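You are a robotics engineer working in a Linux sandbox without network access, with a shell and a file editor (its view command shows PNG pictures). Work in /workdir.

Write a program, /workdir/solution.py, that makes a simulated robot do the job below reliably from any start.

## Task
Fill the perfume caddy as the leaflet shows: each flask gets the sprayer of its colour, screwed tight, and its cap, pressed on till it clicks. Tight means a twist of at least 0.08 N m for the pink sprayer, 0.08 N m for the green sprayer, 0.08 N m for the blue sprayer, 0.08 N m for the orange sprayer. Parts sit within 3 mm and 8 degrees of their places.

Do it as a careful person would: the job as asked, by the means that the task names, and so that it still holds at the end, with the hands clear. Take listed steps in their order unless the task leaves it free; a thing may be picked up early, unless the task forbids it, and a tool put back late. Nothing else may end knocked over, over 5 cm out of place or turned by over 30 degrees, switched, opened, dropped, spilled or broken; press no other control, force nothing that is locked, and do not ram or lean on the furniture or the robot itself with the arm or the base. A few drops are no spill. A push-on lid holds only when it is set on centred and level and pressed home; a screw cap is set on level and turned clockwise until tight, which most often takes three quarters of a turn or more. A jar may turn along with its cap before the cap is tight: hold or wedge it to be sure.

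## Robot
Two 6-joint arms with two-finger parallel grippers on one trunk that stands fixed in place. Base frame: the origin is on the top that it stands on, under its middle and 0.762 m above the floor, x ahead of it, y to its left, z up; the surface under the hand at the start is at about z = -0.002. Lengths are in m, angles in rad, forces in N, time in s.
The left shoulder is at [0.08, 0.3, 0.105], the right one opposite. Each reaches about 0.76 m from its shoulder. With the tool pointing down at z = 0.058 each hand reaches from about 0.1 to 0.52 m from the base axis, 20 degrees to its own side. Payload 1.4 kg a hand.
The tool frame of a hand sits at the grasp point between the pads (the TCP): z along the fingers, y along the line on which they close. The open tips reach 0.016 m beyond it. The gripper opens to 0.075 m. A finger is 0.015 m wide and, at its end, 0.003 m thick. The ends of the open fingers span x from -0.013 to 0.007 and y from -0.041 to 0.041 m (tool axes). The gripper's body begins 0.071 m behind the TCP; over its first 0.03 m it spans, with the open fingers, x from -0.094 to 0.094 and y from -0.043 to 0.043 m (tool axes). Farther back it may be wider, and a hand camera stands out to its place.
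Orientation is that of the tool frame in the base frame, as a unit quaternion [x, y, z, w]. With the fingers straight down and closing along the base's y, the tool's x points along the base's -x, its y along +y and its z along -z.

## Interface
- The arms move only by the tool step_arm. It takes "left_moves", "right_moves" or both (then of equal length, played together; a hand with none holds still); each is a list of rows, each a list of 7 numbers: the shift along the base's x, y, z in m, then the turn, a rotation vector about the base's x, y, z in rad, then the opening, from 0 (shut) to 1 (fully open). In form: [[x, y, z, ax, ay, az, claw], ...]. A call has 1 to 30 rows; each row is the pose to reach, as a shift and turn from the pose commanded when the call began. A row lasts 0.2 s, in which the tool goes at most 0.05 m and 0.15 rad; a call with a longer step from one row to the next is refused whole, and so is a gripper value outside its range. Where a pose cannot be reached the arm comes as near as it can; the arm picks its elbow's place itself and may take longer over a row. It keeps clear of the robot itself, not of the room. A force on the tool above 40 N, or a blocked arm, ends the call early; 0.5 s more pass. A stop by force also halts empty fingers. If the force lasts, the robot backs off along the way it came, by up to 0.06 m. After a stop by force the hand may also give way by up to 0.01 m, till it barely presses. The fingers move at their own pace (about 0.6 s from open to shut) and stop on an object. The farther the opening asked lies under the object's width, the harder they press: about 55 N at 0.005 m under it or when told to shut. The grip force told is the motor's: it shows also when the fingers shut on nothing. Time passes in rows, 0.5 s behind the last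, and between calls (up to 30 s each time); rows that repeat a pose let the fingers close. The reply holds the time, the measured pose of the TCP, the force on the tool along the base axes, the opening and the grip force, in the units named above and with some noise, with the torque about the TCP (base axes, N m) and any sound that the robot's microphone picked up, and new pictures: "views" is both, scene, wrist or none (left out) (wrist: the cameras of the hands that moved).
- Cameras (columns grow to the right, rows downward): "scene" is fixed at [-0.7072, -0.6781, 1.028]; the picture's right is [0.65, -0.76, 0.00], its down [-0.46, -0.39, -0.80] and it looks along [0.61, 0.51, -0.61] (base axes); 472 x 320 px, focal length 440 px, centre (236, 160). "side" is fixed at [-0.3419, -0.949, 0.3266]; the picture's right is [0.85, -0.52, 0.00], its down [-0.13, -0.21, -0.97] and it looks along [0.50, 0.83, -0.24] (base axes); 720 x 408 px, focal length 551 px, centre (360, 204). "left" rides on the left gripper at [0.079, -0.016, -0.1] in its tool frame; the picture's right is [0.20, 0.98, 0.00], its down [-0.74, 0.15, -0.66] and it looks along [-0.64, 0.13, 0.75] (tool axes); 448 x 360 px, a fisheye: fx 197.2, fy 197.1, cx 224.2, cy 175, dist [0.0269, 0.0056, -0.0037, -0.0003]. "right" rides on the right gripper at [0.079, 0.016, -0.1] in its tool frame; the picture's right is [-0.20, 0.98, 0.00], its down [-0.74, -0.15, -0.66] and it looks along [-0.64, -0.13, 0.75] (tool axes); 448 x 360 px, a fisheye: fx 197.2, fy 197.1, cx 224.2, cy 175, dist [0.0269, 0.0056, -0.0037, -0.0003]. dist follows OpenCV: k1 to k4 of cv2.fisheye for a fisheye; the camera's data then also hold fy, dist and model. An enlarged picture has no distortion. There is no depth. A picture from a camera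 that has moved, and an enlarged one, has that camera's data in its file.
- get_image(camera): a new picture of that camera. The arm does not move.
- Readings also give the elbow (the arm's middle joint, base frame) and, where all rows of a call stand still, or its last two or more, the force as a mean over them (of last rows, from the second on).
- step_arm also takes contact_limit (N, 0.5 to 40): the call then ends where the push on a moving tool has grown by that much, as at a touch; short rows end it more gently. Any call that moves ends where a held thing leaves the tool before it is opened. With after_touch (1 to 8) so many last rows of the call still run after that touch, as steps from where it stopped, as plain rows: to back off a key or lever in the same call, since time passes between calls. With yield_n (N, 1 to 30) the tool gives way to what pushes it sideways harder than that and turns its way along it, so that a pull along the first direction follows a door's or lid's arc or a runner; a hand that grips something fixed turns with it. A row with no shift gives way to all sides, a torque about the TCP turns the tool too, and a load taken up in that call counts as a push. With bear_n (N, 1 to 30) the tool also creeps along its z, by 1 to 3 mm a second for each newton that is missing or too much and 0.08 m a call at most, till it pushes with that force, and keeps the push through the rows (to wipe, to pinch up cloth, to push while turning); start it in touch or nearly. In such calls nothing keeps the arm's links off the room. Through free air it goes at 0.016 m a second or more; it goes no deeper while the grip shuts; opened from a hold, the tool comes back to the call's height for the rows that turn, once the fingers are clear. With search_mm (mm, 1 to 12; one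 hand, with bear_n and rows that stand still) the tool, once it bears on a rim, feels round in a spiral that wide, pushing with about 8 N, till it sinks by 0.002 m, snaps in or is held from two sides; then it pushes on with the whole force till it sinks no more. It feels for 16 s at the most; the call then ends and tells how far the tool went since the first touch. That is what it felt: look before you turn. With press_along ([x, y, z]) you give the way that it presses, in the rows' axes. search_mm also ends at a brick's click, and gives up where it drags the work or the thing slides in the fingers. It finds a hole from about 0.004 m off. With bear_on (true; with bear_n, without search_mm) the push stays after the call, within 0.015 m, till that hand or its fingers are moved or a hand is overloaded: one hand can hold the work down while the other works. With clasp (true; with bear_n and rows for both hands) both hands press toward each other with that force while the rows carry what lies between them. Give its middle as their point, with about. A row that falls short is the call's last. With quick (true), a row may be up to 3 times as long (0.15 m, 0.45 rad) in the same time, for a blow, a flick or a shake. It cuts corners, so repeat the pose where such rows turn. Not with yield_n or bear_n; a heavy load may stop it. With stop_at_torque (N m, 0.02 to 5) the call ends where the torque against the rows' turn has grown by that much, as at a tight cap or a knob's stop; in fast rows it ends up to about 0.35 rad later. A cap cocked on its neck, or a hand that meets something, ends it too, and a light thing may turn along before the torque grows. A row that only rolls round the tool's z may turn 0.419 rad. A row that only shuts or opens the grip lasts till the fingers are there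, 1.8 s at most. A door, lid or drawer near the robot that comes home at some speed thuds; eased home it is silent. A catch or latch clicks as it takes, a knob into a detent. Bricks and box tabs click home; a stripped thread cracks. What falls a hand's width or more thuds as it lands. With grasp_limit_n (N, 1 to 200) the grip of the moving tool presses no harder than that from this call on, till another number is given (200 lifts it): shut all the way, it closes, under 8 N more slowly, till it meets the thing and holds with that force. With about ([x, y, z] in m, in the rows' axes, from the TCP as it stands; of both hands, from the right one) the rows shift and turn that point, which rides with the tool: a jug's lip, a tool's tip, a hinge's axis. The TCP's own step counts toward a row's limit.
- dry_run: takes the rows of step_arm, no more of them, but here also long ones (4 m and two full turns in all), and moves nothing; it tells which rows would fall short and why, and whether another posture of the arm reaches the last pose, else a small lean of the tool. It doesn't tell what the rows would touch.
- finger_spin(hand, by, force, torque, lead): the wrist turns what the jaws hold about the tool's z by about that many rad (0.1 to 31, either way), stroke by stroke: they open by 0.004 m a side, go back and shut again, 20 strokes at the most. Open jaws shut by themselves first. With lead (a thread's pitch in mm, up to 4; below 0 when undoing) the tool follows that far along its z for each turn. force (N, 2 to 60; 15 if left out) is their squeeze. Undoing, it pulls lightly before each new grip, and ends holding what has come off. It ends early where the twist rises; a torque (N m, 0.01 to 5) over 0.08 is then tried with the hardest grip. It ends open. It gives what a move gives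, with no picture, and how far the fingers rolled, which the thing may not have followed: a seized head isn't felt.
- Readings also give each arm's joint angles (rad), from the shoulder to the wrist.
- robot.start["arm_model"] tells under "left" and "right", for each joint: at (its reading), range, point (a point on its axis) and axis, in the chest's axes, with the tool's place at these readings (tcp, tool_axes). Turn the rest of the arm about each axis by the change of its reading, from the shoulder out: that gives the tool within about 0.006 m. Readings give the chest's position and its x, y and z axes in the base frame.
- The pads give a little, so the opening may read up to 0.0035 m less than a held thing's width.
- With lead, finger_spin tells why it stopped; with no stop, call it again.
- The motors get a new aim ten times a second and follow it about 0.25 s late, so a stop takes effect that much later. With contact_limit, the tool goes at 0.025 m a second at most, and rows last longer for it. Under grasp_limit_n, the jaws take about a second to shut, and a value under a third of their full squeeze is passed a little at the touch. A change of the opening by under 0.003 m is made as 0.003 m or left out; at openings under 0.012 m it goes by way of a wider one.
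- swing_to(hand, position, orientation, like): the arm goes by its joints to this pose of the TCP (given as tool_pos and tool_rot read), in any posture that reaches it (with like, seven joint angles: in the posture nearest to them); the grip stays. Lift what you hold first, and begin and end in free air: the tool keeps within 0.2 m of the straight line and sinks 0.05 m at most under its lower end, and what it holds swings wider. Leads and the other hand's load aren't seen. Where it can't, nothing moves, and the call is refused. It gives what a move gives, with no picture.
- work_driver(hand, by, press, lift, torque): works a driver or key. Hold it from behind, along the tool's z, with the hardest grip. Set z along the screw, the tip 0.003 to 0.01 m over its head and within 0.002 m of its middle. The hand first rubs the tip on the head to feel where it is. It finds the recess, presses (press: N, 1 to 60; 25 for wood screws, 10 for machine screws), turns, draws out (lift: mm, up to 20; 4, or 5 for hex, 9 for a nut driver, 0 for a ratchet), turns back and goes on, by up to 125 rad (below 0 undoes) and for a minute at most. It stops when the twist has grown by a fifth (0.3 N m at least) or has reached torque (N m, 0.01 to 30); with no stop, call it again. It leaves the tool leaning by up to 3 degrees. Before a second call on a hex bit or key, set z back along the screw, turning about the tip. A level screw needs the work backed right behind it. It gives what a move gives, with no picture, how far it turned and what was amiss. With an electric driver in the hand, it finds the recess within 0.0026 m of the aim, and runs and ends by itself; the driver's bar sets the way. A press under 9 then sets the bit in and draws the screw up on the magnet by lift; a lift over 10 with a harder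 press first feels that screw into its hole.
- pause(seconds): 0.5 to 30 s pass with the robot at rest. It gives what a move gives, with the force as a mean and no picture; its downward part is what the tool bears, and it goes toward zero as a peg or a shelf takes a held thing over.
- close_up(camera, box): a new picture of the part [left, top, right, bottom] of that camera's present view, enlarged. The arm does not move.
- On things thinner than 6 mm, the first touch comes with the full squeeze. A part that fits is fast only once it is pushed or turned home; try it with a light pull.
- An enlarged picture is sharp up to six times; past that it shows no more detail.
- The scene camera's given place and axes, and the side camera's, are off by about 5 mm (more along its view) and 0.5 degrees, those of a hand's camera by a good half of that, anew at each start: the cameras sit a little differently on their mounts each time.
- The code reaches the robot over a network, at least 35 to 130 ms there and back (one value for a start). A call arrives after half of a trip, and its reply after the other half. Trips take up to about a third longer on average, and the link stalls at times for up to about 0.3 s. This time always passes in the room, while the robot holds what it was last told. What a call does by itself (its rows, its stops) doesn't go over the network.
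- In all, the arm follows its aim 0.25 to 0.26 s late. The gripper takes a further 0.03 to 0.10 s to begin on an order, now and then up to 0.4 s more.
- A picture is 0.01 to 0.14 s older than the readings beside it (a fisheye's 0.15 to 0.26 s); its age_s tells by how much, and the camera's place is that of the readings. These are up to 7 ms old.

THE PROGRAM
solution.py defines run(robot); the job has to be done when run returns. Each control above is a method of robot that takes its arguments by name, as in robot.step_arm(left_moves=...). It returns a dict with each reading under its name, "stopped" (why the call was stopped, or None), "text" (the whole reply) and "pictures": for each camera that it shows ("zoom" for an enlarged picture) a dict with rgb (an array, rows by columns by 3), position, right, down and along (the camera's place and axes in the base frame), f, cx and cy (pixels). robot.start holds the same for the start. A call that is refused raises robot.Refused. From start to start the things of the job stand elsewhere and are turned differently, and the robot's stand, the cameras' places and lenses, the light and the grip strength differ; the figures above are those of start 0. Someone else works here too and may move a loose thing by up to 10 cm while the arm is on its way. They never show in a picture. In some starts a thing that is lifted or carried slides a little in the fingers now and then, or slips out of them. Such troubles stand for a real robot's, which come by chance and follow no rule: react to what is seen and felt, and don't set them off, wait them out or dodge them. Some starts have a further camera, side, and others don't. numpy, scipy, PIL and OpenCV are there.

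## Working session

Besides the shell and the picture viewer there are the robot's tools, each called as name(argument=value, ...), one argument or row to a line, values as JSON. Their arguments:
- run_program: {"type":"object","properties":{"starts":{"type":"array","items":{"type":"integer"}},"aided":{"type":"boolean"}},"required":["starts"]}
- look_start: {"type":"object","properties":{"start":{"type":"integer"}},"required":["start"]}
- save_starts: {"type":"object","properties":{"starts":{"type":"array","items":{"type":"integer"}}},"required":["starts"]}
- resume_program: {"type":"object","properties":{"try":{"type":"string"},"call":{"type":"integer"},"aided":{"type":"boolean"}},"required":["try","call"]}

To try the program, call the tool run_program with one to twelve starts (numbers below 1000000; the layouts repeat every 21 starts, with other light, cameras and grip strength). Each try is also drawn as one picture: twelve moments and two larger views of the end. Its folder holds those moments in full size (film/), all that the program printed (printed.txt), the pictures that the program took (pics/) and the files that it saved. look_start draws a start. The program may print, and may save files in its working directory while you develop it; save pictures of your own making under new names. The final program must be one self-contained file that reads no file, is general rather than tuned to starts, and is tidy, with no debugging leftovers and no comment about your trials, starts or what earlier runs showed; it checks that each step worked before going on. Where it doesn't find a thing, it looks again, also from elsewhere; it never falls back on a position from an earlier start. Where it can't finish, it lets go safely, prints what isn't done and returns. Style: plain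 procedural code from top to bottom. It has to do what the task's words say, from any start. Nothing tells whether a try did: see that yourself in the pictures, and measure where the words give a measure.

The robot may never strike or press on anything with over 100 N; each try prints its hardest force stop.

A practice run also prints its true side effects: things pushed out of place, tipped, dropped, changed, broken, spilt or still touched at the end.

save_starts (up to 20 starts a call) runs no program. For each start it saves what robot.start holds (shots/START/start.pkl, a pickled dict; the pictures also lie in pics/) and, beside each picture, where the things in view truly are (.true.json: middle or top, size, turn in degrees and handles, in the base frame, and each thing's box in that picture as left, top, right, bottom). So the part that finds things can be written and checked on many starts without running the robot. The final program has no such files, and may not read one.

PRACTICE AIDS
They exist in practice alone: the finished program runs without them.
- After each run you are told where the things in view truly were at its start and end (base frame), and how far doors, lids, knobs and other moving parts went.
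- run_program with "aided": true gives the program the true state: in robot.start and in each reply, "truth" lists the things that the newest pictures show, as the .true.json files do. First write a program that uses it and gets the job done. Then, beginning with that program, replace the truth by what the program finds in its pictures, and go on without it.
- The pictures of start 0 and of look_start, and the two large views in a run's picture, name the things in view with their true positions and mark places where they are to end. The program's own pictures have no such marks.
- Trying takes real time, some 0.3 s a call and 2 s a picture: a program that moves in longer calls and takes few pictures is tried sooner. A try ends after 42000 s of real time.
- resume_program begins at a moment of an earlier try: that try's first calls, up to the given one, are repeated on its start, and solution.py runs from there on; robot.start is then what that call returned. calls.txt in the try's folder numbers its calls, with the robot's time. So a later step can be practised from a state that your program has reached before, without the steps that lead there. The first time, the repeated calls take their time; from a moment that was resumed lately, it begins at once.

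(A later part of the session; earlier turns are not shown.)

run_program(
  starts=[20,44,46,51,57,43],
  aided=false,
)

```text
start 20: the program ran to its end; ended at 1809 s after 1289 calls; force stops 0; side effects: none; picture: runs/034_start20/film.png
truly, at the start (base frame, m): pink scent flask middle [0.305, 0.296, 0.034], turned 91.0 degrees; green scent flask middle [0.304, 0.18, 0.034], turned -84.0 degrees; blue scent flask middle [0.256, -0.371, 0.034], turned 151.0 degrees; orange scent flask middle [0.45, -0.372, 0.034], turned 13.0 degrees; little funnel middle [0.417, -0.179, 0.018], turned 9.0 degrees; dropper middle [0.301, -0.327, 0.027], turned 122.0 degrees; pink sprayer middle [0.271, 0.247, 0.011], turned -103.0 degrees; pink flask cap middle [0.245, 0.357, 0.014], turned 99.0 degrees; green sprayer middle [0.246, 0.17, 0.011], turned 108.0 degrees; green flask cap middle [0.365, 0.367, 0.014], turned 151.0 degrees; blue sprayer middle [0.452, -0.223, 0.011], turned -164.0 degrees; blue flask cap middle [0.358, -0.392, 0.014], turned -154.0 degrees; orange sprayer middle [0.403, -0.006, 0.042], turned -84.0 degrees; orange flask cap middle [0.427, -0.316, 0.014], turned -17.0 degrees; nail polish cap middle [0.477, 0.292, 0.039], turned -87.0 degrees; nail polish cap middle [0.479, 0.373, 0.039], turned -78.0 degrees
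truly, at the end (base frame, m): pink scent flask middle [0.298, -0.011, 0.04], turned 4.0 degrees; green scent flask middle [0.304, -0.071, 0.04], turned -177.0 degrees; blue scent flask middle [0.309, -0.131, 0.04], turned -176.0 degrees; orange scent flask middle [0.315, -0.191, 0.04], turned -177.0 degrees; little funnel middle [0.3, -0.251, 0.046], turned 18.0 degrees; dropper middle [0.345, -0.246, 0.034], turned 137.0 degrees; pink sprayer middle [0.298, -0.011, 0.056], turned -103.0 degrees; pink flask cap middle [0.298, -0.011, 0.094], turned -42.0 degrees; green sprayer middle [0.304, -0.071, 0.056], turned -107.0 degrees; green flask cap middle [0.304, -0.071, 0.094], turned 27.0 degrees; blue sprayer middle [0.309, -0.131, 0.056], turned -122.0 degrees; blue flask cap middle [0.309, -0.131, 0.094], turned -156.0 degrees; orange sprayer middle [0.315, -0.191, 0.056], turned 7.0 degrees; orange flask cap middle [0.315, -0.191, 0.094], turned 4.0 degrees; face wash tube cap middle [0.291, -0.493, 0.026], turned 94.0 degrees; checked cloth middle [0.265, 0.502, -0.003], its own corners [[0.174, 0.38, -0.002], [0.379, 0.402, -0.002], [0.352, 0.615, 0.0], [0.145, 0.589, -0.003]], 98% lying open
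truly, parts that move: upper vanity chest drawer slides from 0 (shut) to 150 (open) mm: 0 at the start, 0 to 0 on the way, 0 at the end
The pink sprayer is tight at 0.27 N m.
The green sprayer is tight at 0.32 N m.
The blue sprayer is tight at 0.25 N m.
The orange sprayer is tight at 0.20 N m.
The caddy is filled.

start 44: the program ran to its end; ended at 1672 s after 1184 calls; force stops 0; side effects: none; picture: runs/034_start44/film.png
truly, at the start (base frame, m): pink scent flask middle [0.32, 0.181, 0.039], turned 176.0 degrees; green scent flask middle [0.262, 0.279, 0.039], turned 62.0 degrees; blue scent flask middle [0.361, -0.452, 0.039], turned 10.0 degrees; orange scent flask middle [0.421, -0.445, 0.039], turned 126.0 degrees; little funnel middle [0.406, -0.212, 0.023], turned 33.0 degrees; dropper middle [0.357, -0.31, 0.031], turned 64.0 degrees; pink sprayer middle [0.379, 0.233, 0.015], turned -171.0 degrees; pink flask cap middle [0.254, 0.184, 0.018], turned -107.0 degrees; green sprayer middle [0.335, 0.13, 0.015], turned 65.0 degrees; green flask cap middle [0.269, 0.128, 0.018], turned -143.0 degrees; blue sprayer middle [0.397, -0.12, 0.047], turned -91.0 degrees; blue flask cap middle [0.232, -0.362, 0.018], turned -33.0 degrees; orange sprayer middle [0.398, -0.045, 0.047], turned -91.0 degrees; orange flask cap middle [0.259, -0.418, 0.018], turned -6.0 degrees; nail polish cap middle [0.504, 0.244, 0.044], turned -94.0 degrees; nail polish cap middle [0.515, 0.324, 0.044], turned -85.0 degrees
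truly, at the end (base frame, m): pink scent flask middle [0.293, -0.039, 0.045], turned 87.0 degrees; green scent flask middle [0.292, -0.099, 0.045], turned -92.0 degrees; blue scent flask middle [0.292, -0.159, 0.045], turned 86.0 degrees; orange scent flask middle [0.291, -0.219, 0.045], turned -94.0 degrees; little funnel middle [0.27, -0.276, 0.051], turned 21.0 degrees; dropper middle [0.315, -0.276, 0.038], turned 114.0 degrees; pink sprayer middle [0.293, -0.039, 0.061], turned -86.0 degrees; pink flask cap middle [0.293, -0.039, 0.099], turned 138.0 degrees; green sprayer middle [0.292, -0.099, 0.061], turned -104.0 degrees; green flask cap middle [0.292, -0.099, 0.099], turned 99.0 degrees; blue sprayer middle [0.292, -0.159, 0.061], turned -7.0 degrees; blue flask cap middle [0.292, -0.159, 0.099], turned -37.0 degrees; orange sprayer middle [0.291, -0.219, 0.061], turned 10.0 degrees; orange flask cap middle [0.291, -0.219, 0.099], turned 59.0 degrees; face wash tube cap middle [0.235, -0.518, 0.031], turned 87.0 degrees; checked cloth middle [0.315, 0.475, 0.002], its own corners [[0.212, 0.363, 0.002], [0.418, 0.364, 0.002], [0.414, 0.577, 0.004], [0.206, 0.574, 0.001]], 98% lying open
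truly, parts that move: upper vanity chest drawer slides from 0 (shut) to 150 (open) mm: 0 at the start, 0 to 0 on the way, 0 at the end
The pink sprayer is tight at 0.24 N m.
The green sprayer is tight at 0.17 N m.
The blue sprayer is tight at 0.26 N m.
The orange sprayer is tight at 0.19 N m.
The caddy is filled.

start 46: the program ran to its end; ended at 1986 s after 1346 calls; force stops 0; side effects: none; picture: runs/034_start46/film.png
truly, at the start (base frame, m): pink scent flask middle [0.379, 0.317, 0.03], turned 41.0 degrees; green scent flask middle [0.265, 0.126, 0.03], turned 154.0 degrees; blue scent flask middle [0.182, -0.379, 0.03], turned -7.0 degrees; orange scent flask middle [0.278, -0.42, 0.03], turned 116.0 degrees; little funnel middle [0.351, -0.177, 0.014], turned -3.0 degrees; dropper middle [0.311, -0.331, 0.023], turned -12.0 degrees; pink sprayer middle [0.411, 0.24, 0.01], turned 82.0 degrees; pink flask cap middle [0.291, 0.174, 0.01], turned 144.0 degrees; green sprayer middle [0.205, 0.186, 0.007], turned -132.0 degrees; green flask cap middle [0.205, 0.328, 0.01], turned 122.0 degrees; blue sprayer middle [0.347, -0.245, 0.007], turned 94.0 degrees; blue flask cap middle [0.339, -0.393, 0.01], turned 88.0 degrees; orange sprayer middle [0.409, -0.146, 0.007], turned -173.0 degrees; orange flask cap middle [0.414, -0.383, 0.007], turned 83.0 degrees; lipstick stand middle [0.51, -0.271, 0.005], turned 89.0 degrees; nail polish cap middle [0.481, 0.24, 0.035], turned -94.0 degrees
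truly, at the end (base frame, m): pink scent flask middle [0.267, -0.041, 0.036], turned -94.0 degrees; green scent flask middle [0.266, -0.101, 0.036], turned 89.0 degrees; blue scent flask middle [0.264, -0.16, 0.036], turned 177.0 degrees; orange scent flask middle [0.262, -0.22, 0.036], turned -94.0 degrees; little funnel middle [0.241, -0.277, 0.042], turned 12.0 degrees; dropper middle [0.286, -0.278, 0.03], turned 104.0 degrees; pink sprayer middle [0.267, -0.041, 0.052], turned -140.0 degrees; pink flask cap middle [0.267, -0.041, 0.09], turned 120.0 degrees; green sprayer middle [0.266, -0.101, 0.052], turned -105.0 degrees; green flask cap middle [0.266, -0.101, 0.09], turned -157.0 degrees; blue sprayer middle [0.264, -0.16, 0.052], turned -126.0 degrees; blue flask cap middle [0.264, -0.16, 0.09], turned -148.0 degrees; orange sprayer middle [0.262, -0.22, 0.052], turned -102.0 degrees; orange flask cap middle [0.262, -0.22, 0.09], turned 154.0 degrees; face wash tube cap middle [0.203, -0.518, 0.022], turned 87.0 degrees; face wash tube middle [0.284, -0.523, 0.007], turned 87.0 degrees
The pink sprayer is tight at 0.30 N m.
The green sprayer is tight at 0.38 N m.
The blue sprayer is tight at 0.26 N m.
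The orange sprayer is tight at 0.21 N m.
The caddy is filled.

start 51: the program ran to its end; ended at 1931 s after 1296 calls; force stops 0; side effects: none; picture: runs/034_start51/film.png
truly, at the start (base frame, m): pink scent flask middle [0.291, 0.328, 0.037], turned -9.0 degrees; green scent flask middle [0.229, 0.21, 0.037], turned 29.0 degrees; blue scent flask middle [0.34, -0.403, 0.037], turned 63.0 degrees; orange scent flask middle [0.516, -0.416, 0.011], turned 70.0 degrees; little funnel middle [0.411, -0.15, 0.021], turned 93.0 degrees; dropper middle [0.384, -0.294, 0.029], turned -117.0 degrees; pink sprayer middle [0.258, 0.259, 0.013], turned -103.0 degrees; pink flask cap middle [0.363, 0.281, 0.016], turned 75.0 degrees; green sprayer middle [0.232, 0.301, 0.013], turned 121.0 degrees; green flask cap middle [0.305, 0.258, 0.016], turned -147.0 degrees; blue sprayer middle [0.46, -0.331, 0.013], turned -107.0 degrees; blue flask cap middle [0.285, -0.4, 0.016], turned 131.0 degrees; orange sprayer middle [0.412, -0.041, 0.045], turned -89.0 degrees; orange flask cap middle [0.411, -0.393, 0.016], turned -113.0 degrees; nail polish cap middle [0.511, 0.25, 0.042], turned -92.0 degrees; nail polish cap middle [0.521, 0.33, 0.042], turned -83.0 degrees
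truly, at the end (base frame, m): pink scent flask middle [0.307, -0.038, 0.043], turned -92.0 degrees; green scent flask middle [0.308, -0.098, 0.043], turned -92.0 degrees; blue scent flask middle [0.308, -0.158, 0.043], turned 178.0 degrees; orange scent flask middle [0.309, -0.218, 0.043], turned 178.0 degrees; little funnel middle [0.289, -0.275, 0.049], turned -164.0 degrees; dropper middle [0.334, -0.275, 0.036], turned -124.0 degrees; pink sprayer middle [0.307, -0.038, 0.059], turned -123.0 degrees; pink flask cap middle [0.307, -0.038, 0.097], turned 120.0 degrees; green sprayer middle [0.308, -0.098, 0.059], turned -124.0 degrees; green flask cap middle [0.308, -0.098, 0.097], turned -100.0 degrees; blue sprayer middle [0.308, -0.158, 0.059], turned -121.0 degrees; blue flask cap middle [0.308, -0.158, 0.097], turned -56.0 degrees; orange sprayer middle [0.309, -0.218, 0.059], turned 87.0 degrees; orange flask cap middle [0.309, -0.218, 0.097], turned -107.0 degrees; face wash tube cap middle [0.259, -0.517, 0.029], turned 89.0 degrees; checked cloth middle [0.318, 0.477, 0.0], its own corners [[0.217, 0.363, 0.0], [0.423, 0.368, 0.0], [0.415, 0.581, 0.002], [0.207, 0.574, -0.001]], 98% lying open
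truly, parts that move: upper vanity chest drawer slides from 0 (shut) to 150 (open) mm: 0 at the start, 0 to 0 on the way, 0 at the end
The pink sprayer is tight at 0.28 N m.
The green sprayer is tight at 0.21 N m.
Setback: the fingers didn't close on the blue sprayer as planned.
The blue sprayer is tight at 0.31 N m.
The orange sprayer is tight at 0.19 N m.
The caddy is filled.

start 57: the program ran to its end; ended at 1861 s after 1337 calls; force stops 0; side effects: none; picture: runs/034_start57/film.png
truly, at the start (base frame, m): pink scent flask middle [0.227, 0.157, 0.038], turned -34.0 degrees; green scent flask middle [0.295, 0.3, 0.038], turned 153.0 degrees; blue scent flask middle [0.29, -0.371, 0.038], turned -175.0 degrees; orange scent flask middle [0.518, -0.356, 0.012], turned 122.0 degrees; little funnel middle [0.443, -0.208, 0.022], turned -29.0 degrees; dropper middle [0.41, -0.074, 0.031], turned 60.0 degrees; pink sprayer middle [0.354, 0.266, 0.015], turned 8.0 degrees; pink flask cap middle [0.356, 0.314, 0.018], turned 50.0 degrees; green sprayer middle [0.311, 0.152, 0.015], turned -129.0 degrees; green flask cap middle [0.235, 0.292, 0.018], turned -13.0 degrees; blue sprayer middle [0.491, -0.308, 0.009], turned 8.0 degrees; blue flask cap middle [0.403, -0.34, 0.018], turned 1.0 degrees; orange sprayer middle [0.386, -0.12, 0.015], turned -175.0 degrees; orange flask cap middle [0.411, -0.437, 0.018], turned 48.0 degrees; nail polish cap middle [0.494, 0.267, 0.043], turned -90.0 degrees; nail polish cap middle [0.499, 0.348, 0.043], turned -81.0 degrees
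truly, at the end (base frame, m): pink scent flask middle [0.304, -0.03, 0.044], turned -90.0 degrees; green scent flask middle [0.307, -0.09, 0.044], turned 91.0 degrees; blue scent flask middle [0.311, -0.15, 0.044], turned -179.0 degrees; orange scent flask middle [0.314, -0.21, 0.044], turned 91.0 degrees; little funnel middle [0.297, -0.268, 0.05], turned -8.0 degrees; dropper middle [0.343, -0.266, 0.038], turned -137.0 degrees; pink sprayer middle [0.304, -0.03, 0.061], turned -114.0 degrees; pink flask cap middle [0.304, -0.03, 0.098], turned -115.0 degrees; green sprayer middle [0.307, -0.09, 0.061], turned -88.0 degrees; green flask cap middle [0.307, -0.09, 0.098], turned -105.0 degrees; blue sprayer middle [0.311, -0.15, 0.061], turned 177.0 degrees; blue flask cap middle [0.311, -0.15, 0.098], turned 49.0 degrees; orange sprayer middle [0.314, -0.21, 0.061], turned -123.0 degrees; orange flask cap middle [0.314, -0.21, 0.098], turned 46.0 degrees; face wash tube cap middle [0.279, -0.511, 0.03], turned 91.0 degrees; checked cloth middle [0.29, 0.484, 0.002], its own corners [[0.195, 0.366, 0.002], [0.4, 0.381, 0.002], [0.382, 0.594, 0.004], [0.174, 0.576, 0.001]], 98% lying open
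truly, parts that move: upper vanity chest drawer slides from 0 (shut) to 150 (open) mm: 0 at the start, 0 to 0 on the way, 0 at the end
Setback: the fingers didn't close on the orange flask as planned.
The pink sprayer is tight at 0.26 N m.
The green sprayer is tight at 0.37 N m.
The blue sprayer is tight at 0.30 N m.
The orange sprayer is tight at 0.33 N m.
The caddy is filled.

start 43: the program ran to its end; ended at 1902 s after 1283 calls; force stops 0; side effects: none; picture: runs/034_start43/film.png
truly, at the start (base frame, m): pink scent flask middle [0.249, 0.294, 0.031], turned 22.0 degrees; green scent flask middle [0.269, 0.123, 0.031], turned 149.0 degrees; blue scent flask middle [0.264, -0.464, 0.031], turned -96.0 degrees; orange scent flask middle [0.206, -0.429, 0.031], turned 162.0 degrees; little funnel middle [0.364, -0.361, 0.015], turned -98.0 degrees; dropper middle [0.422, -0.113, 0.023], turned 75.0 degrees; pink sprayer middle [0.408, 0.086, 0.007], turned -92.0 degrees; pink flask cap middle [0.461, 0.278, 0.01], turned 174.0 degrees; green sprayer middle [0.37, 0.277, 0.007], turned 3.0 degrees; green flask cap middle [0.351, 0.181, 0.01], turned 167.0 degrees; blue sprayer middle [0.404, -0.275, 0.001], turned 87.0 degrees; blue flask cap middle [0.287, -0.405, 0.01], turned -110.0 degrees; orange sprayer middle [0.419, -0.164, 0.007], turned -51.0 degrees; orange flask cap middle [0.352, -0.453, 0.01], turned 29.0 degrees; perfume caddy middle [0.27, -0.181, 0.014], turned -96.0 degrees; nail polish cap middle [0.54, 0.275, 0.036], turned -90.0 degrees
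truly, at the end (base frame, m): pink scent flask middle [0.284, -0.064, 0.037], turned -98.0 degrees; green scent flask middle [0.277, -0.123, 0.037], turned 82.0 degrees; blue scent flask middle [0.27, -0.183, 0.037], turned -9.0 degrees; orange scent flask middle [0.263, -0.243, 0.037], turned -99.0 degrees; little funnel middle [0.237, -0.297, 0.043], turned -123.0 degrees; dropper middle [0.282, -0.303, 0.03], turned -155.0 degrees; pink sprayer middle [0.284, -0.064, 0.053], turned 15.0 degrees; pink flask cap middle [0.284, -0.064, 0.091], turned 73.0 degrees; green sprayer middle [0.277, -0.123, 0.053], turned -96.0 degrees; green flask cap middle [0.277, -0.123, 0.091], turned 90.0 degrees; blue sprayer middle [0.27, -0.183, 0.053], turned -136.0 degrees; blue flask cap middle [0.27, -0.183, 0.091], turned -33.0 degrees; orange sprayer middle [0.263, -0.243, 0.053], turned 31.0 degrees; orange flask cap middle [0.263, -0.243, 0.091], turned 105.0 degrees; face wash tube cap middle [0.178, -0.534, 0.022], turned 82.0 degrees; face wash tube middle [0.259, -0.546, 0.007], turned 82.0 degrees
truly, parts that move: upper vanity chest drawer slides from 0 (shut) to 150 (open) mm: 0 at the start, 0 to 0 on the way, 0 at the end
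The pink sprayer is tight at 0.34 N m.
The green sprayer is tight at 0.25 N m.
The blue sprayer is tight at 0.18 N m.
The orange sprayer is tight at 0.20 N m.
The caddy is filled.
```

View /workdir/runs/034_start20/film.png

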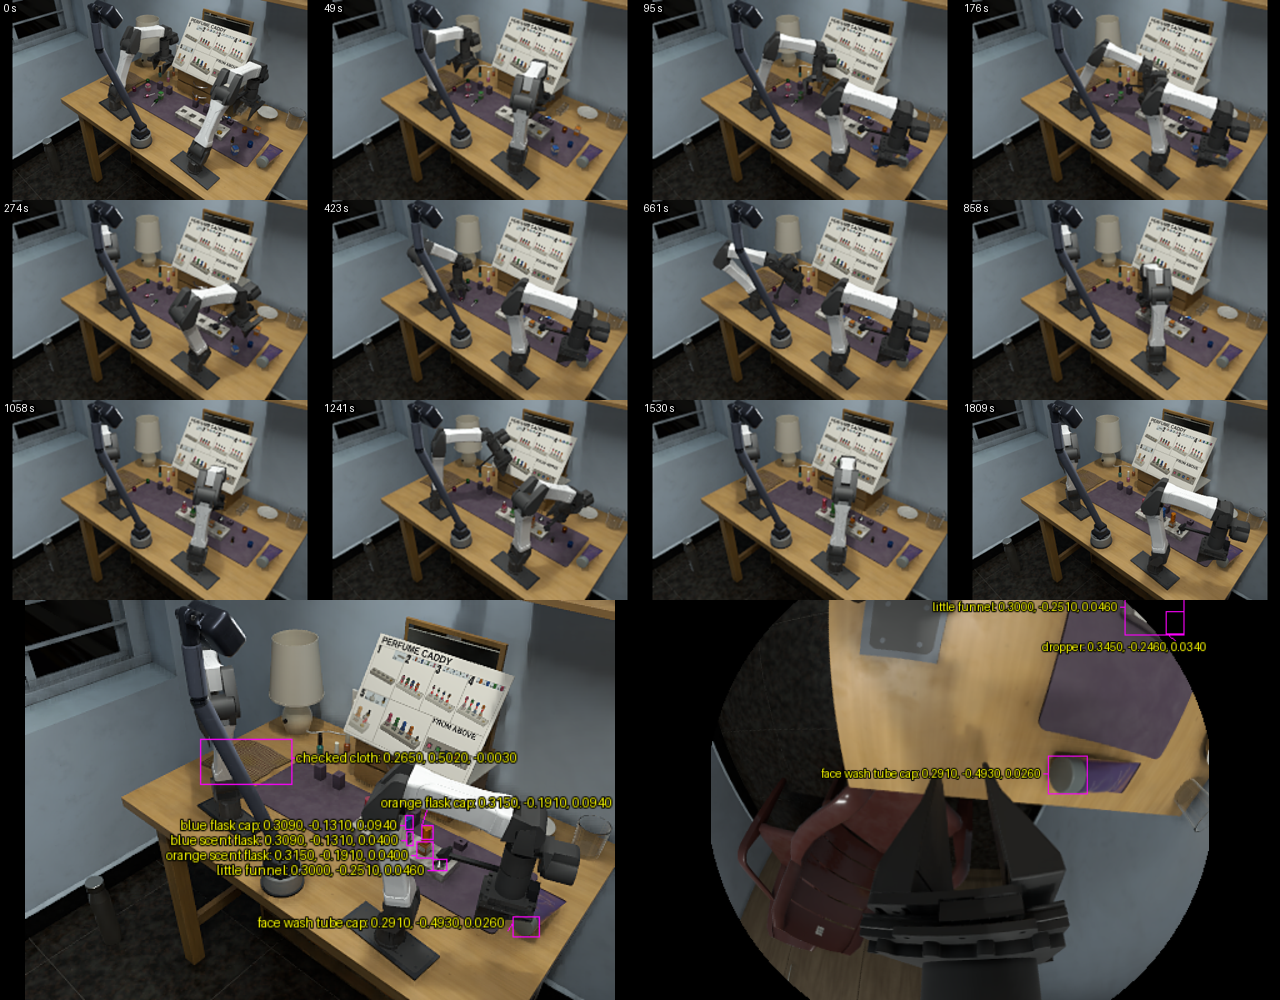

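```bash
cd /workdir && cp -r src bak/src_034 && cp solution.py bak/solution_034.py; ls runs/034_start20/film; grep -il "thud\|crack\|knock" runs/034_start*/calls.txt; head -5 runs/034_start20/calls.txt
```

```text
00_0s.png
01_49s.png
02_95s.png
03_176s.png
04_274s.png
05_423s.png
06_661s.png
07_858s.png
08_1058s.png
09_1241s.png
10_1530s.png
11_1809s.png
1 2.0 s step_arm
2 3.7 s step_arm
3 4.7 s step_arm
4 5.4 s step_arm
5 5.5 s get_image
```

```bash
cd /workdir && for d in runs/03[123]_start*; do echo -n "$d: "; grep -h " twist " $d/log.txt | awk '{printf "%s/%s ", $4,$5}'; echo; done | cut -c1-330
```

```text
runs/031_start1: 0.30/0.41 0.09/0.15 0.16/0.26 0.22/0.39 0.17/0.36 0.19/0.41 0.19/0.41 0.20/0.34 0.26/0.40 0.15/0.37 0.17/0.35 
runs/031_start10: 0.27/0.43 0.35/0.41 0.09/0.21 0.09/0.20 0.29/0.41 0.29/0.42 0.24/0.42 0.26/0.37 0.20/0.27 0.27/0.35 
runs/031_start3: 0.07/0.05 0.13/0.21 0.08/0.12 0.12/0.14 0.16/0.21 0.38/0.38 0.40/0.45 0.11/0.21 0.27/0.40 0.32/0.40 0.16/0.32 0.14/0.31 0.20/0.30 0.16/0.37 0.24/0.49 0.29/0.36 
runs/031_start5: 0.19/0.40 0.31/0.42 0.11/0.20 0.12/0.17 0.16/0.34 0.31/0.37 0.24/0.46 0.26/0.39 0.23/0.39 0.24/0.39 
runs/031_start7: 0.07/0.15 0.13/0.35 0.37/0.43 0.34/0.42 0.35/0.42 0.24/0.28 0.08/0.10 0.09/0.04 0.20/0.33 0.24/0.43 0.20/0.31 0.32/0.42 
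runs/031_start8: 0.08/0.06 0.16/0.24 0.25/0.29 0.39/0.37 0.08/0.22 0.24/0.25 0.30/0.43 0.29/0.39 0.24/0.43 0.22/0.39 0.19/0.35 
runs/032_start0: 0.16/0.37 0.27/0.40 0.25/0.31 0.21/0.40 0.17/0.27 0.32/0.40 0.26/0.36 0.23/0.36 
runs/032_start18: 0.08/0.19 0.24/0.38 0.27/0.32 0.07/0.26 0.27/0.38 0.24/0.32 0.21/0.36 0.08/0.19 0.16/0.32 0.29/0.35 0.11/0.23 0.08/0.15 0.33/0.39 0.32/0.39 
runs/032_start19: 0.24/0.34 0.21/0.24 0.18/0.38 0.22/0.42 0.10/0.28 0.24/0.44 0.30/0.28 0.08/0.07 0.17/0.41 0.24/0.34 
runs/032_start3: 0.08/0.07 0.08/0.08 0.08/0.19 0.27/0.35 0.30/0.43 0.12/0.21 0.16/0.22 0.20/0.32 0.15/0.32 0.12/0.30 0.37/0.40 0.28/0.39 0.14/0.34 0.22/0.37 0.20/0.32 
runs/032_start6: 0.07/0.17 0.13/0.18 0.26/0.33 0.30/0.32 0.10/0.10 0.11/0.16 0.07/0.09 0.33/0.48 0.38/0.44 0.22/0.36 0.34/0.40 0.22/0.32 0.22/0.22 
runs/032_start8: 0.20/0.35 0.34/0.40 0.11/0.17 0.13/0.18 0.23/0.28 0.34/0.39 0.32/0.41 0.20/0.38 0.24/0.37 0.17/0.33 
runs/033_start32: 0.07/0.09 0.29/0.38 0.21/0.36 0.09/0.17 0.32/0.49 0.27/0.41 0.15/0.22 0.21/0.41 0.11/0.28 0.07/0.22 0.22/0.29 0.32/0.41 0.33/0.41 
runs/033_start33: 0.35/0.46 0.09/0.18 0.20/0.27 0.26/0.37 0.21/0.26 0.15/0.31 0.22/0.31 0.32/0.45 0.07/0.18 0.17/0.37 0.09/0.22 0.08/0.19 0.28/0.37 
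runs/033_start34: 0.15/0.21 0.14/0.23 0.21/0.27 0.37/0.45 0.17/0.36 0.31/0.40 0.26/0.42 0.35/0.37 0.32/0.37 0.09/0.36 0.18/0.36 
runs/033_start35: 0.12/0.28 0.20/0.20 0.32/0.45 0.09/0.16 0.15/0.24 0.27/0.25 0.35/0.48 0.25/0.35 0.26/0.35 0.12/0.27 0.24/0.37 0.20/0.24 
runs/033_start37: 0.29/0.52 0.11/0.26 0.11/0.16 0.20/0.19 0.11/0.19 0.27/0.35 0.14/0.21 0.13/0.13 0.18/0.19 0.09/0.07 0.09/0.05 0.09/0.06 0.11/0.20 0.26/0.31 0.31/0.41 0.19/0.43 0.13/0.19 0.11/0.17 0.08/0.16 0.35/0.41 
runs/033_start506: 0.12/0.19 0.26/0.31 0.31/0.35 0.08/0.21 0.12/0.20 0.13/0.21 0.26/0.34 0.19/0.42 0.20/0.36 0.20/0.36 0.28/0.36 0.17/0.35 
```

look_start(
  start=38,
)

```text
start 38: the simulator could not run this start; take another
```

run_program(
  starts=[48,61,50,45,60,52],
  aided=false,
)

```text
start 48: the program crashed; ended at 4163 s after 3506 calls; force stops 0; side effects: none; picture: runs/036_start48/film.png
truly, at the start (base frame, m): pink scent flask middle [0.377, 0.31, 0.04], turned 24.0 degrees; green scent flask middle [0.32, 0.169, 0.04], turned -123.0 degrees; blue scent flask middle [0.43, -0.375, 0.04], turned -144.0 degrees; orange scent flask middle [0.239, -0.379, 0.04], turned 5.0 degrees; little funnel middle [0.445, -0.308, 0.024], turned 111.0 degrees; dropper middle [0.238, -0.316, 0.032], turned -179.0 degrees; pink sprayer middle [0.317, 0.314, 0.016], turned -81.0 degrees; pink flask cap middle [0.284, 0.24, 0.019], turned 36.0 degrees; green sprayer middle [0.231, 0.165, 0.016], turned 24.0 degrees; green flask cap middle [0.441, 0.307, 0.019], turned 177.0 degrees; blue sprayer middle [0.42, -0.04, 0.049], turned 175.0 degrees; blue flask cap middle [0.288, -0.36, 0.019], turned -171.0 degrees; orange sprayer middle [0.385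, -0.066, 0.016], turned -17.0 degrees; orange flask cap middle [0.337, -0.402, 0.019], turned 142.0 degrees; lipstick stand middle [0.557, -0.257, 0.015], turned 90.0 degrees; perfume caddy middle [0.308, -0.151, 0.023], turned -90.0 degrees
truly, at the end (base frame, m): pink scent flask middle [0.312, -0.042, 0.046], turned -92.0 degrees; green scent flask middle [0.312, -0.102, 0.046], turned 177.0 degrees; blue scent flask middle [0.311, -0.162, 0.046], turned 0.0 degrees; orange scent flask middle [0.312, -0.222, 0.046], turned 0.0 degrees; little funnel middle [0.291, -0.279, 0.052], turned 177.0 degrees; dropper middle [0.337, -0.281, 0.039], turned -92.0 degrees; pink sprayer middle [0.312, -0.042, 0.062], turned -85.0 degrees; pink flask cap middle [0.312, -0.042, 0.1], turned 88.0 degrees; green sprayer middle [0.312, -0.102, 0.062], turned -115.0 degrees; green flask cap middle [0.312, -0.102, 0.1], turned -159.0 degrees; blue sprayer middle [0.442, -0.058, 0.048], turned -168.0 degrees; blue flask cap middle [0.338, -0.348, 0.019], turned 173.0 degrees; orange sprayer middle [0.312, -0.222, 0.062], turned -132.0 degrees; orange flask cap middle [0.337, -0.41, 0.019], turned 142.0 degrees; purple work board middle [0.357, -0.075, 0.028], turned -92.0 degrees; perfume caddy middle [0.312, -0.16, 0.023], turned -90.0 degrees
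truly, parts that move: upper vanity chest drawer slides from 0 (shut) to 150 (open) mm: 0 at the start, 0 to 0 on the way, 0 at the end; lower vanity chest drawer slides from 0 (shut) to 150 (open) mm: 0 at the start, 0 to 0 on the way, 0 at the end
The pink sprayer is tight at 0.39 N m.
The green sprayer is tight at 0.38 N m.
Setback: the blue sprayer is stuck.
Setback: the blue sprayer is stuck.
Setback: the blue sprayer is nowhere to be seen.
Setback: the blue sprayer is nowhere to be seen.
Setback: the blue sprayer is nowhere to be seen.
Setback: the blue sprayer is nowhere to be seen.
Setback: the blue sprayer is nowhere to be seen.
Setback: the orange sprayer is nowhere to be seen.
Setback: the orange sprayer is nowhere to be seen.
Setback: the orange sprayer is nowhere to be seen.
Setback: the orange sprayer is nowhere to be seen.
Setback: the orange sprayer is nowhere to be seen.
Setback: the orange sprayer is nowhere to be seen.
Setback: the orange sprayer is nowhere to be seen.
Setback: the green cap is no longer where it was.
Traceback (most recent call last):
  File "solution.py", line 2188, in run
    fill_caddy(world)
    ~~~~~~~~~~^^^^^^^
  File "solution.py", line 2179, in fill_caddy
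    if attempt(world, recover) and attempt(world, look_over) and not next_part(world):
                                   ~~~~~~~^^^^^^^^^^^^^^^^^^
  File "solution.py", line 2149, in attempt
    step(world, *arguments)
    ~~~~^^^^^^^^^^^^^^^^^^^
  File "solution.py", line 2143, in look_over
    part.seated = inspect(world, part) and in_place(world, part)
                  ~~~~~~~^^^^^^^^^^^^^
  File "solution.py", line 1699, in inspect
    arm, others, part.views = nearest_arm(world, part.pose[:3, 3]), others_than(world, part), []
                                                 ~~~~~~~~~^^^^^^^
TypeError: 'NoneType' object is not subscriptable

start 61: the program ran to its end; ended at 2407 s after 1575 calls; force stops 0; side effects: none; picture: runs/036_start61/film.png
truly, at the start (base frame, m): pink scent flask middle [0.224, 0.154, 0.033], turned -117.0 degrees; green scent flask middle [0.28, 0.14, 0.033], turned 132.0 degrees; blue scent flask middle [0.318, -0.44, 0.033], turned -44.0 degrees; orange scent flask middle [0.446, -0.417, 0.007], turned 69.0 degrees; little funnel middle [0.406, -0.185, 0.017], turned 99.0 degrees; dropper middle [0.349, -0.18, 0.026], turned -178.0 degrees; pink sprayer middle [0.456, 0.28, 0.01], turned -28.0 degrees; pink flask cap middle [0.235, 0.298, 0.013], turned -119.0 degrees; green sprayer middle [0.255, 0.221, 0.01], turned 78.0 degrees; green flask cap middle [0.362, 0.3, 0.013], turned 169.0 degrees; blue sprayer middle [0.424, -0.085, 0.01], turned -49.0 degrees; blue flask cap middle [0.393, -0.479, 0.013], turned 46.0 degrees; orange sprayer middle [0.349, -0.118, 0.01], turned -44.0 degrees; orange flask cap middle [0.218, -0.444, 0.013], turned 1.0 degrees; nail polish cap middle [0.526, 0.293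, 0.038], turned -88.0 degrees; nail polish cap middle [0.51, 0.214, 0.038], turned -97.0 degrees
truly, at the end (base frame, m): pink scent flask middle [0.258, -0.054, 0.039], turned 175.0 degrees; green scent flask middle [0.256, -0.114, 0.039], turned 86.0 degrees; blue scent flask middle [0.254, -0.174, 0.039], turned 85.0 degrees; orange scent flask middle [0.252, -0.234, 0.039], turned 175.0 degrees; little funnel middle [0.23, -0.291, 0.045], turned -57.0 degrees; dropper middle [0.275, -0.292, 0.033], turned -151.0 degrees; pink sprayer middle [0.258, -0.054, 0.056], turned -108.0 degrees; pink flask cap middle [0.258, -0.054, 0.094], turned 29.0 degrees; green sprayer middle [0.256, -0.114, 0.056], turned -98.0 degrees; green flask cap middle [0.256, -0.114, 0.094], turned 57.0 degrees; blue flask cap middle [0.254, -0.174, 0.094], turned 136.0 degrees; orange sprayer middle [0.252, -0.234, 0.056], turned 153.0 degrees; orange flask cap middle [0.252, -0.234, 0.094], turned 18.0 degrees; face wash tube cap middle [0.192, -0.528, 0.025], turned 84.0 degrees; face wash tube middle [0.273, -0.537, 0.01], turned 84.0 degrees; checked cloth middle [0.337, 0.457, -0.003], its own corners [[0.226, 0.353, -0.003], [0.432, 0.34, -0.003], [0.442, 0.553, -0.001], [0.234, 0.564, -0.004]], 98% lying open
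truly, parts that move: upper vanity chest drawer slides from 0 (shut) to 150 (open) mm: 0 at the start, 0 to 0 on the way, 0 at the end; lower vanity chest drawer slides from 0 (shut) to 150 (open) mm: 0 at the start, 0 to 0 on the way, 0 at the end
Setback: the hand didn't get to the orange flask.
The pink sprayer is tight at 0.27 N m.
The green sprayer is tight at 0.27 N m.
Setback: the fingers didn't close on the blue sprayer as planned.
The blue sprayer is tight at 0.18 N m.
The orange sprayer is tight at 0.21 N m.
The caddy is filled.

start 50: the program ran to its end; ended at 2093 s after 1385 calls; force stops 0; side effects: none; picture: runs/036_start50/film.png
truly, at the start (base frame, m): pink scent flask middle [0.216, 0.165, 0.034], turned 133.0 degrees; green scent flask middle [0.304, 0.316, 0.034], turned -15.0 degrees; blue scent flask middle [0.31, -0.377, 0.034], turned 171.0 degrees; orange scent flask middle [0.38, -0.355, 0.034], turned 66.0 degrees; little funnel middle [0.387, -0.166, 0.018], turned -45.0 degrees; dropper middle [0.407, -0.071, 0.027], turned 25.0 degrees; pink sprayer middle [0.185, 0.229, 0.011], turned 161.0 degrees; pink flask cap middle [0.323, 0.182, 0.014], turned -177.0 degrees; green sprayer middle [0.398, 0.301, 0.011], turned -122.0 degrees; green flask cap middle [0.391, 0.242, 0.014], turned 54.0 degrees; blue sprayer middle [0.363, -0.292, 0.011], turned -91.0 degrees; blue flask cap middle [0.249, -0.387, 0.014], turned 105.0 degrees; orange sprayer middle [0.389, -0.029, 0.011], turned 14.0 degrees; orange flask cap middle [0.2, -0.37, 0.014], turned -170.0 degrees; nail polish cap middle [0.462, 0.268, 0.039], turned -91.0 degrees; nail polish cap middle [0.47, 0.348, 0.039], turned -82.0 degrees
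truly, at the end (base frame, m): pink scent flask middle [0.263, -0.023, 0.04], turned 89.0 degrees; green scent flask middle [0.265, -0.084, 0.04], turned -91.0 degrees; blue scent flask middle [0.266, -0.143, 0.04], turned 179.0 degrees; orange scent flask middle [0.268, -0.203, 0.04], turned 89.0 degrees; little funnel middle [0.249, -0.261, 0.046], turned 142.0 degrees; dropper middle [0.295, -0.26, 0.034], turned -119.0 degrees; pink sprayer middle [0.263, -0.023, 0.056], turned -137.0 degrees; pink flask cap middle [0.263, -0.023, 0.094], turned 96.0 degrees; green flask cap middle [0.265, -0.084, 0.094], turned -52.0 degrees; blue sprayer middle [0.266, -0.143, 0.056], turned -102.0 degrees; blue flask cap middle [0.266, -0.143, 0.094], turned -130.0 degrees; orange sprayer middle [0.268, -0.203, 0.056], turned -17.0 degrees; orange flask cap middle [0.268, -0.203, 0.094], turned -138.0 degrees; face wash tube cap middle [0.224, -0.504, 0.026], turned 90.0 degrees; checked cloth middle [0.265, 0.491, -0.003], its own corners [[0.166, 0.376, -0.002], [0.372, 0.384, -0.002], [0.359, 0.598, 0.0], [0.151, 0.586, -0.003]], 98% lying open; face wash tube middle [0.305, -0.504, 0.01], turned 90.0 degrees
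truly, parts that move: upper vanity chest drawer slides from 0 (shut) to 150 (open) mm: 0 at the start, 0 to 0 on the way, 0 at the end; lower vanity chest drawer slides from 0 (shut) to 150 (open) mm: 0 at the start, 0 to 0 on the way, 0 at the end
The pink sprayer is tight at 0.35 N m.
The green sprayer is tight at 0.30 N m.
The blue sprayer is tight at 0.28 N m.
The orange sprayer is tight at 0.22 N m.
The caddy is filled.

start 45: the program ran to its end; ended at 1856 s after 1278 calls; force stops 0; side effects: none; picture: runs/036_start45/film.png
truly, at the start (base frame, m): pink scent flask middle [0.236, 0.145, 0.035], turned -102.0 degrees; green scent flask middle [0.291, 0.178, 0.035], turned -157.0 degrees; blue scent flask middle [0.321, -0.405, 0.035], turned -46.0 degrees; orange scent flask middle [0.376, -0.359, 0.035], turned 171.0 degrees; little funnel middle [0.451, -0.335, 0.019], turned -115.0 degrees; dropper middle [0.438, -0.2, 0.027], turned 51.0 degrees; pink sprayer middle [0.374, 0.162, 0.011], turned 150.0 degrees; pink flask cap middle [0.259, 0.249, 0.014], turned -48.0 degrees; green sprayer middle [0.344, 0.207, 0.011], turned 160.0 degrees; green flask cap middle [0.367, 0.276, 0.014], turned 89.0 degrees; blue sprayer middle [0.39, -0.091, 0.011], turned -92.0 degrees; blue flask cap middle [0.246, -0.369, 0.014], turned 87.0 degrees; orange sprayer middle [0.434, -0.14, 0.011], turned 120.0 degrees; orange flask cap middle [0.451, -0.395, 0.014], turned 174.0 degrees; nail polish cap middle [0.508, 0.25, 0.04], turned -92.0 degrees; nail polish cap middle [0.516, 0.33, 0.04], turned -83.0 degrees
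truly, at the end (base frame, m): pink scent flask middle [0.305, -0.039, 0.041], turned 178.0 degrees; green scent flask middle [0.306, -0.099, 0.041], turned 178.0 degrees; blue scent flask middle [0.307, -0.159, 0.041], turned -1.0 degrees; orange scent flask middle [0.308, -0.219, 0.041], turned 178.0 degrees; little funnel middle [0.289, -0.277, 0.047], turned 153.0 degrees; dropper middle [0.334, -0.277, 0.034], turned 70.0 degrees; pink sprayer middle [0.305, -0.039, 0.057], turned 153.0 degrees; pink flask cap middle [0.305, -0.039, 0.095], turned -31.0 degrees; green sprayer middle [0.306, -0.099, 0.057], turned -106.0 degrees; green flask cap middle [0.306, -0.099, 0.095], turned 117.0 degrees; blue sprayer middle [0.307, -0.159, 0.057], turned -112.0 degrees; blue flask cap middle [0.307, -0.159, 0.095], turned 125.0 degrees; orange sprayer middle [0.308, -0.219, 0.057], turned -115.0 degrees; orange flask cap middle [0.308, -0.219, 0.095], turned -94.0 degrees; face wash tube cap middle [0.261, -0.519, 0.026], turned 89.0 degrees; checked cloth middle [0.313, 0.475, -0.002], its own corners [[0.212, 0.361, -0.002], [0.418, 0.367, -0.002], [0.409, 0.581, 0.0], [0.201, 0.572, -0.003]], 98% lying open
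truly, parts that move: upper vanity chest drawer slides from 0 (shut) to 150 (open) mm: 0 at the start, 0 to 0 on the way, 0 at the end
The pink sprayer is tight at 0.32 N m.
The green sprayer is tight at 0.25 N m.
The blue sprayer is tight at 0.25 N m.
The orange sprayer is tight at 0.27 N m.
The caddy is filled.

start 60: the program ran to its end; ended at 1969 s after 1313 calls; force stops 0; side effects: none; picture: runs/036_start60/film.png
truly, at the start (base frame, m): pink scent flask middle [0.238, 0.115, 0.04], turned -102.0 degrees; green scent flask middle [0.322, 0.129, 0.04], turned 2.0 degrees; blue scent flask middle [0.294, -0.47, 0.04], turned -95.0 degrees; orange scent flask middle [0.32, -0.411, 0.04], turned -63.0 degrees; little funnel middle [0.393, -0.232, 0.024], turned -95.0 degrees; dropper middle [0.217, -0.357, 0.032], turned -11.0 degrees; pink sprayer middle [0.515, 0.298, 0.01], turned -165.0 degrees; pink flask cap middle [0.282, 0.268, 0.02], turned 157.0 degrees; green sprayer middle [0.386, 0.298, 0.016], turned 65.0 degrees; green flask cap middle [0.366, 0.238, 0.02], turned -77.0 degrees; blue sprayer middle [0.431, -0.186, 0.01], turned 79.0 degrees; blue flask cap middle [0.241, -0.458, 0.02], turned -44.0 degrees; orange sprayer middle [0.426, -0.284, 0.016], turned -25.0 degrees; orange flask cap middle [0.425, -0.472, 0.017], turned -123.0 degrees; perfume caddy middle [0.291, -0.186, 0.023], turned -95.0 degrees; nail polish cap middle [0.547, 0.278, 0.045], turned -89.0 degrees
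truly, at the end (base frame, m): pink scent flask middle [0.3, -0.069, 0.046], turned 174.0 degrees; green scent flask middle [0.296, -0.129, 0.046], turned -97.0 degrees; blue scent flask middle [0.291, -0.189, 0.046], turned -8.0 degrees; orange scent flask middle [0.286, -0.248, 0.046], turned 82.0 degrees; little funnel middle [0.26, -0.303, 0.052], turned -93.0 degrees; dropper middle [0.306, -0.308, 0.039], turned 98.0 degrees; pink sprayer middle [0.3, -0.069, 0.062], turned -38.0 degrees; pink flask cap middle [0.3, -0.069, 0.1], turned -153.0 degrees; green sprayer middle [0.296, -0.129, 0.062], turned -108.0 degrees; green flask cap middle [0.296, -0.129, 0.1], turned -156.0 degrees; blue sprayer middle [0.291, -0.189, 0.062], turned -98.0 degrees; blue flask cap middle [0.291, -0.189, 0.1], turned 26.0 degrees; orange sprayer middle [0.286, -0.248, 0.062], turned -40.0 degrees; orange flask cap middle [0.286, -0.248, 0.1], turned -112.0 degrees; face wash tube cap middle [0.209, -0.542, 0.032], turned 83.0 degrees; face wash tube middle [0.29, -0.552, 0.016], turned 83.0 degrees
truly, parts that move: upper vanity chest drawer slides from 0 (shut) to 150 (open) mm: -0 at the start, -0 to -0 on the way, -0 at the end
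The pink sprayer is tight at 0.35 N m.
The green sprayer is tight at 0.31 N m.
The blue sprayer is tight at 0.31 N m.
The orange sprayer is tight at 0.26 N m.
The caddy is filled.

start 52: the program ran to its end; ended at 1959 s after 1330 calls; force stops 0; side effects: none; picture: runs/036_start52/film.png
truly, at the start (base frame, m): pink scent flask middle [0.223, 0.297, 0.034], turned -16.0 degrees; green scent flask middle [0.273, 0.156, 0.034], turned 76.0 degrees; blue scent flask middle [0.393, -0.431, 0.034], turned 9.0 degrees; orange scent flask middle [0.366, -0.363, 0.034], turned 60.0 degrees; little funnel middle [0.439, -0.198, 0.018], turned -41.0 degrees; dropper middle [0.419, -0.329, 0.026], turned -37.0 degrees; pink sprayer middle [0.36, 0.182, 0.01], turned 137.0 degrees; pink flask cap middle [0.356, 0.268, 0.013], turned -49.0 degrees; green sprayer middle [0.268, 0.196, 0.01], turned 95.0 degrees; green flask cap middle [0.419, 0.328, 0.013], turned -131.0 degrees; blue sprayer middle [0.461, -0.023, 0.004], turned 15.0 degrees; blue flask cap middle [0.299, -0.42, 0.013], turned -82.0 degrees; orange sprayer middle [0.391, -0.142, 0.01], turned 6.0 degrees; orange flask cap middle [0.479, -0.423, 0.013], turned -150.0 degrees; nail polish cap middle [0.493, 0.274, 0.039], turned -89.0 degrees; perfume caddy middle [0.316, -0.143, 0.017], turned -86.0 degrees
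truly, at the end (base frame, m): pink scent flask middle [0.307, -0.027, 0.04], turned -179.0 degrees; green scent flask middle [0.312, -0.086, 0.04], turned 2.0 degrees; blue scent flask middle [0.316, -0.146, 0.04], turned 92.0 degrees; orange scent flask middle [0.321, -0.206, 0.04], turned -178.0 degrees; little funnel middle [0.304, -0.265, 0.046], turned -30.0 degrees; dropper middle [0.35, -0.262, 0.033], turned -92.0 degrees; pink sprayer middle [0.307, -0.027, 0.056], turned -105.0 degrees; pink flask cap middle [0.307, -0.027, 0.094], turned -79.0 degrees; green sprayer middle [0.312, -0.086, 0.056], turned -104.0 degrees; green flask cap middle [0.312, -0.086, 0.094], turned 147.0 degrees; blue sprayer middle [0.316, -0.146, 0.056], turned 126.0 degrees; blue flask cap middle [0.316, -0.146, 0.094], turned -63.0 degrees; orange sprayer middle [0.321, -0.206, 0.056], turned -18.0 degrees; orange flask cap middle [0.321, -0.206, 0.094], turned -28.0 degrees; face wash tube cap middle [0.291, -0.508, 0.025], turned 92.0 degrees; checked cloth middle [0.285, 0.488, -0.003], its own corners [[0.191, 0.368, -0.003], [0.397, 0.386, -0.003], [0.374, 0.598, -0.001], [0.167, 0.577, -0.004]], 98% lying open
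truly, parts that move: upper vanity chest drawer slides from 0 (shut) to 150 (open) mm: 0 at the start, 0 to 0 on the way, 0 at the end; lower vanity chest drawer slides from 0 (shut) to 150 (open) mm: 0 at the start, 0 to 0 on the way, 0 at the end
The pink sprayer is tight at 0.34 N m.
The green sprayer is tight at 0.26 N m.
Setback: the fingers didn't close on the blue sprayer as planned.
The blue sprayer is tight at 0.38 N m.
The orange sprayer is tight at 0.26 N m.
The caddy is filled.
```

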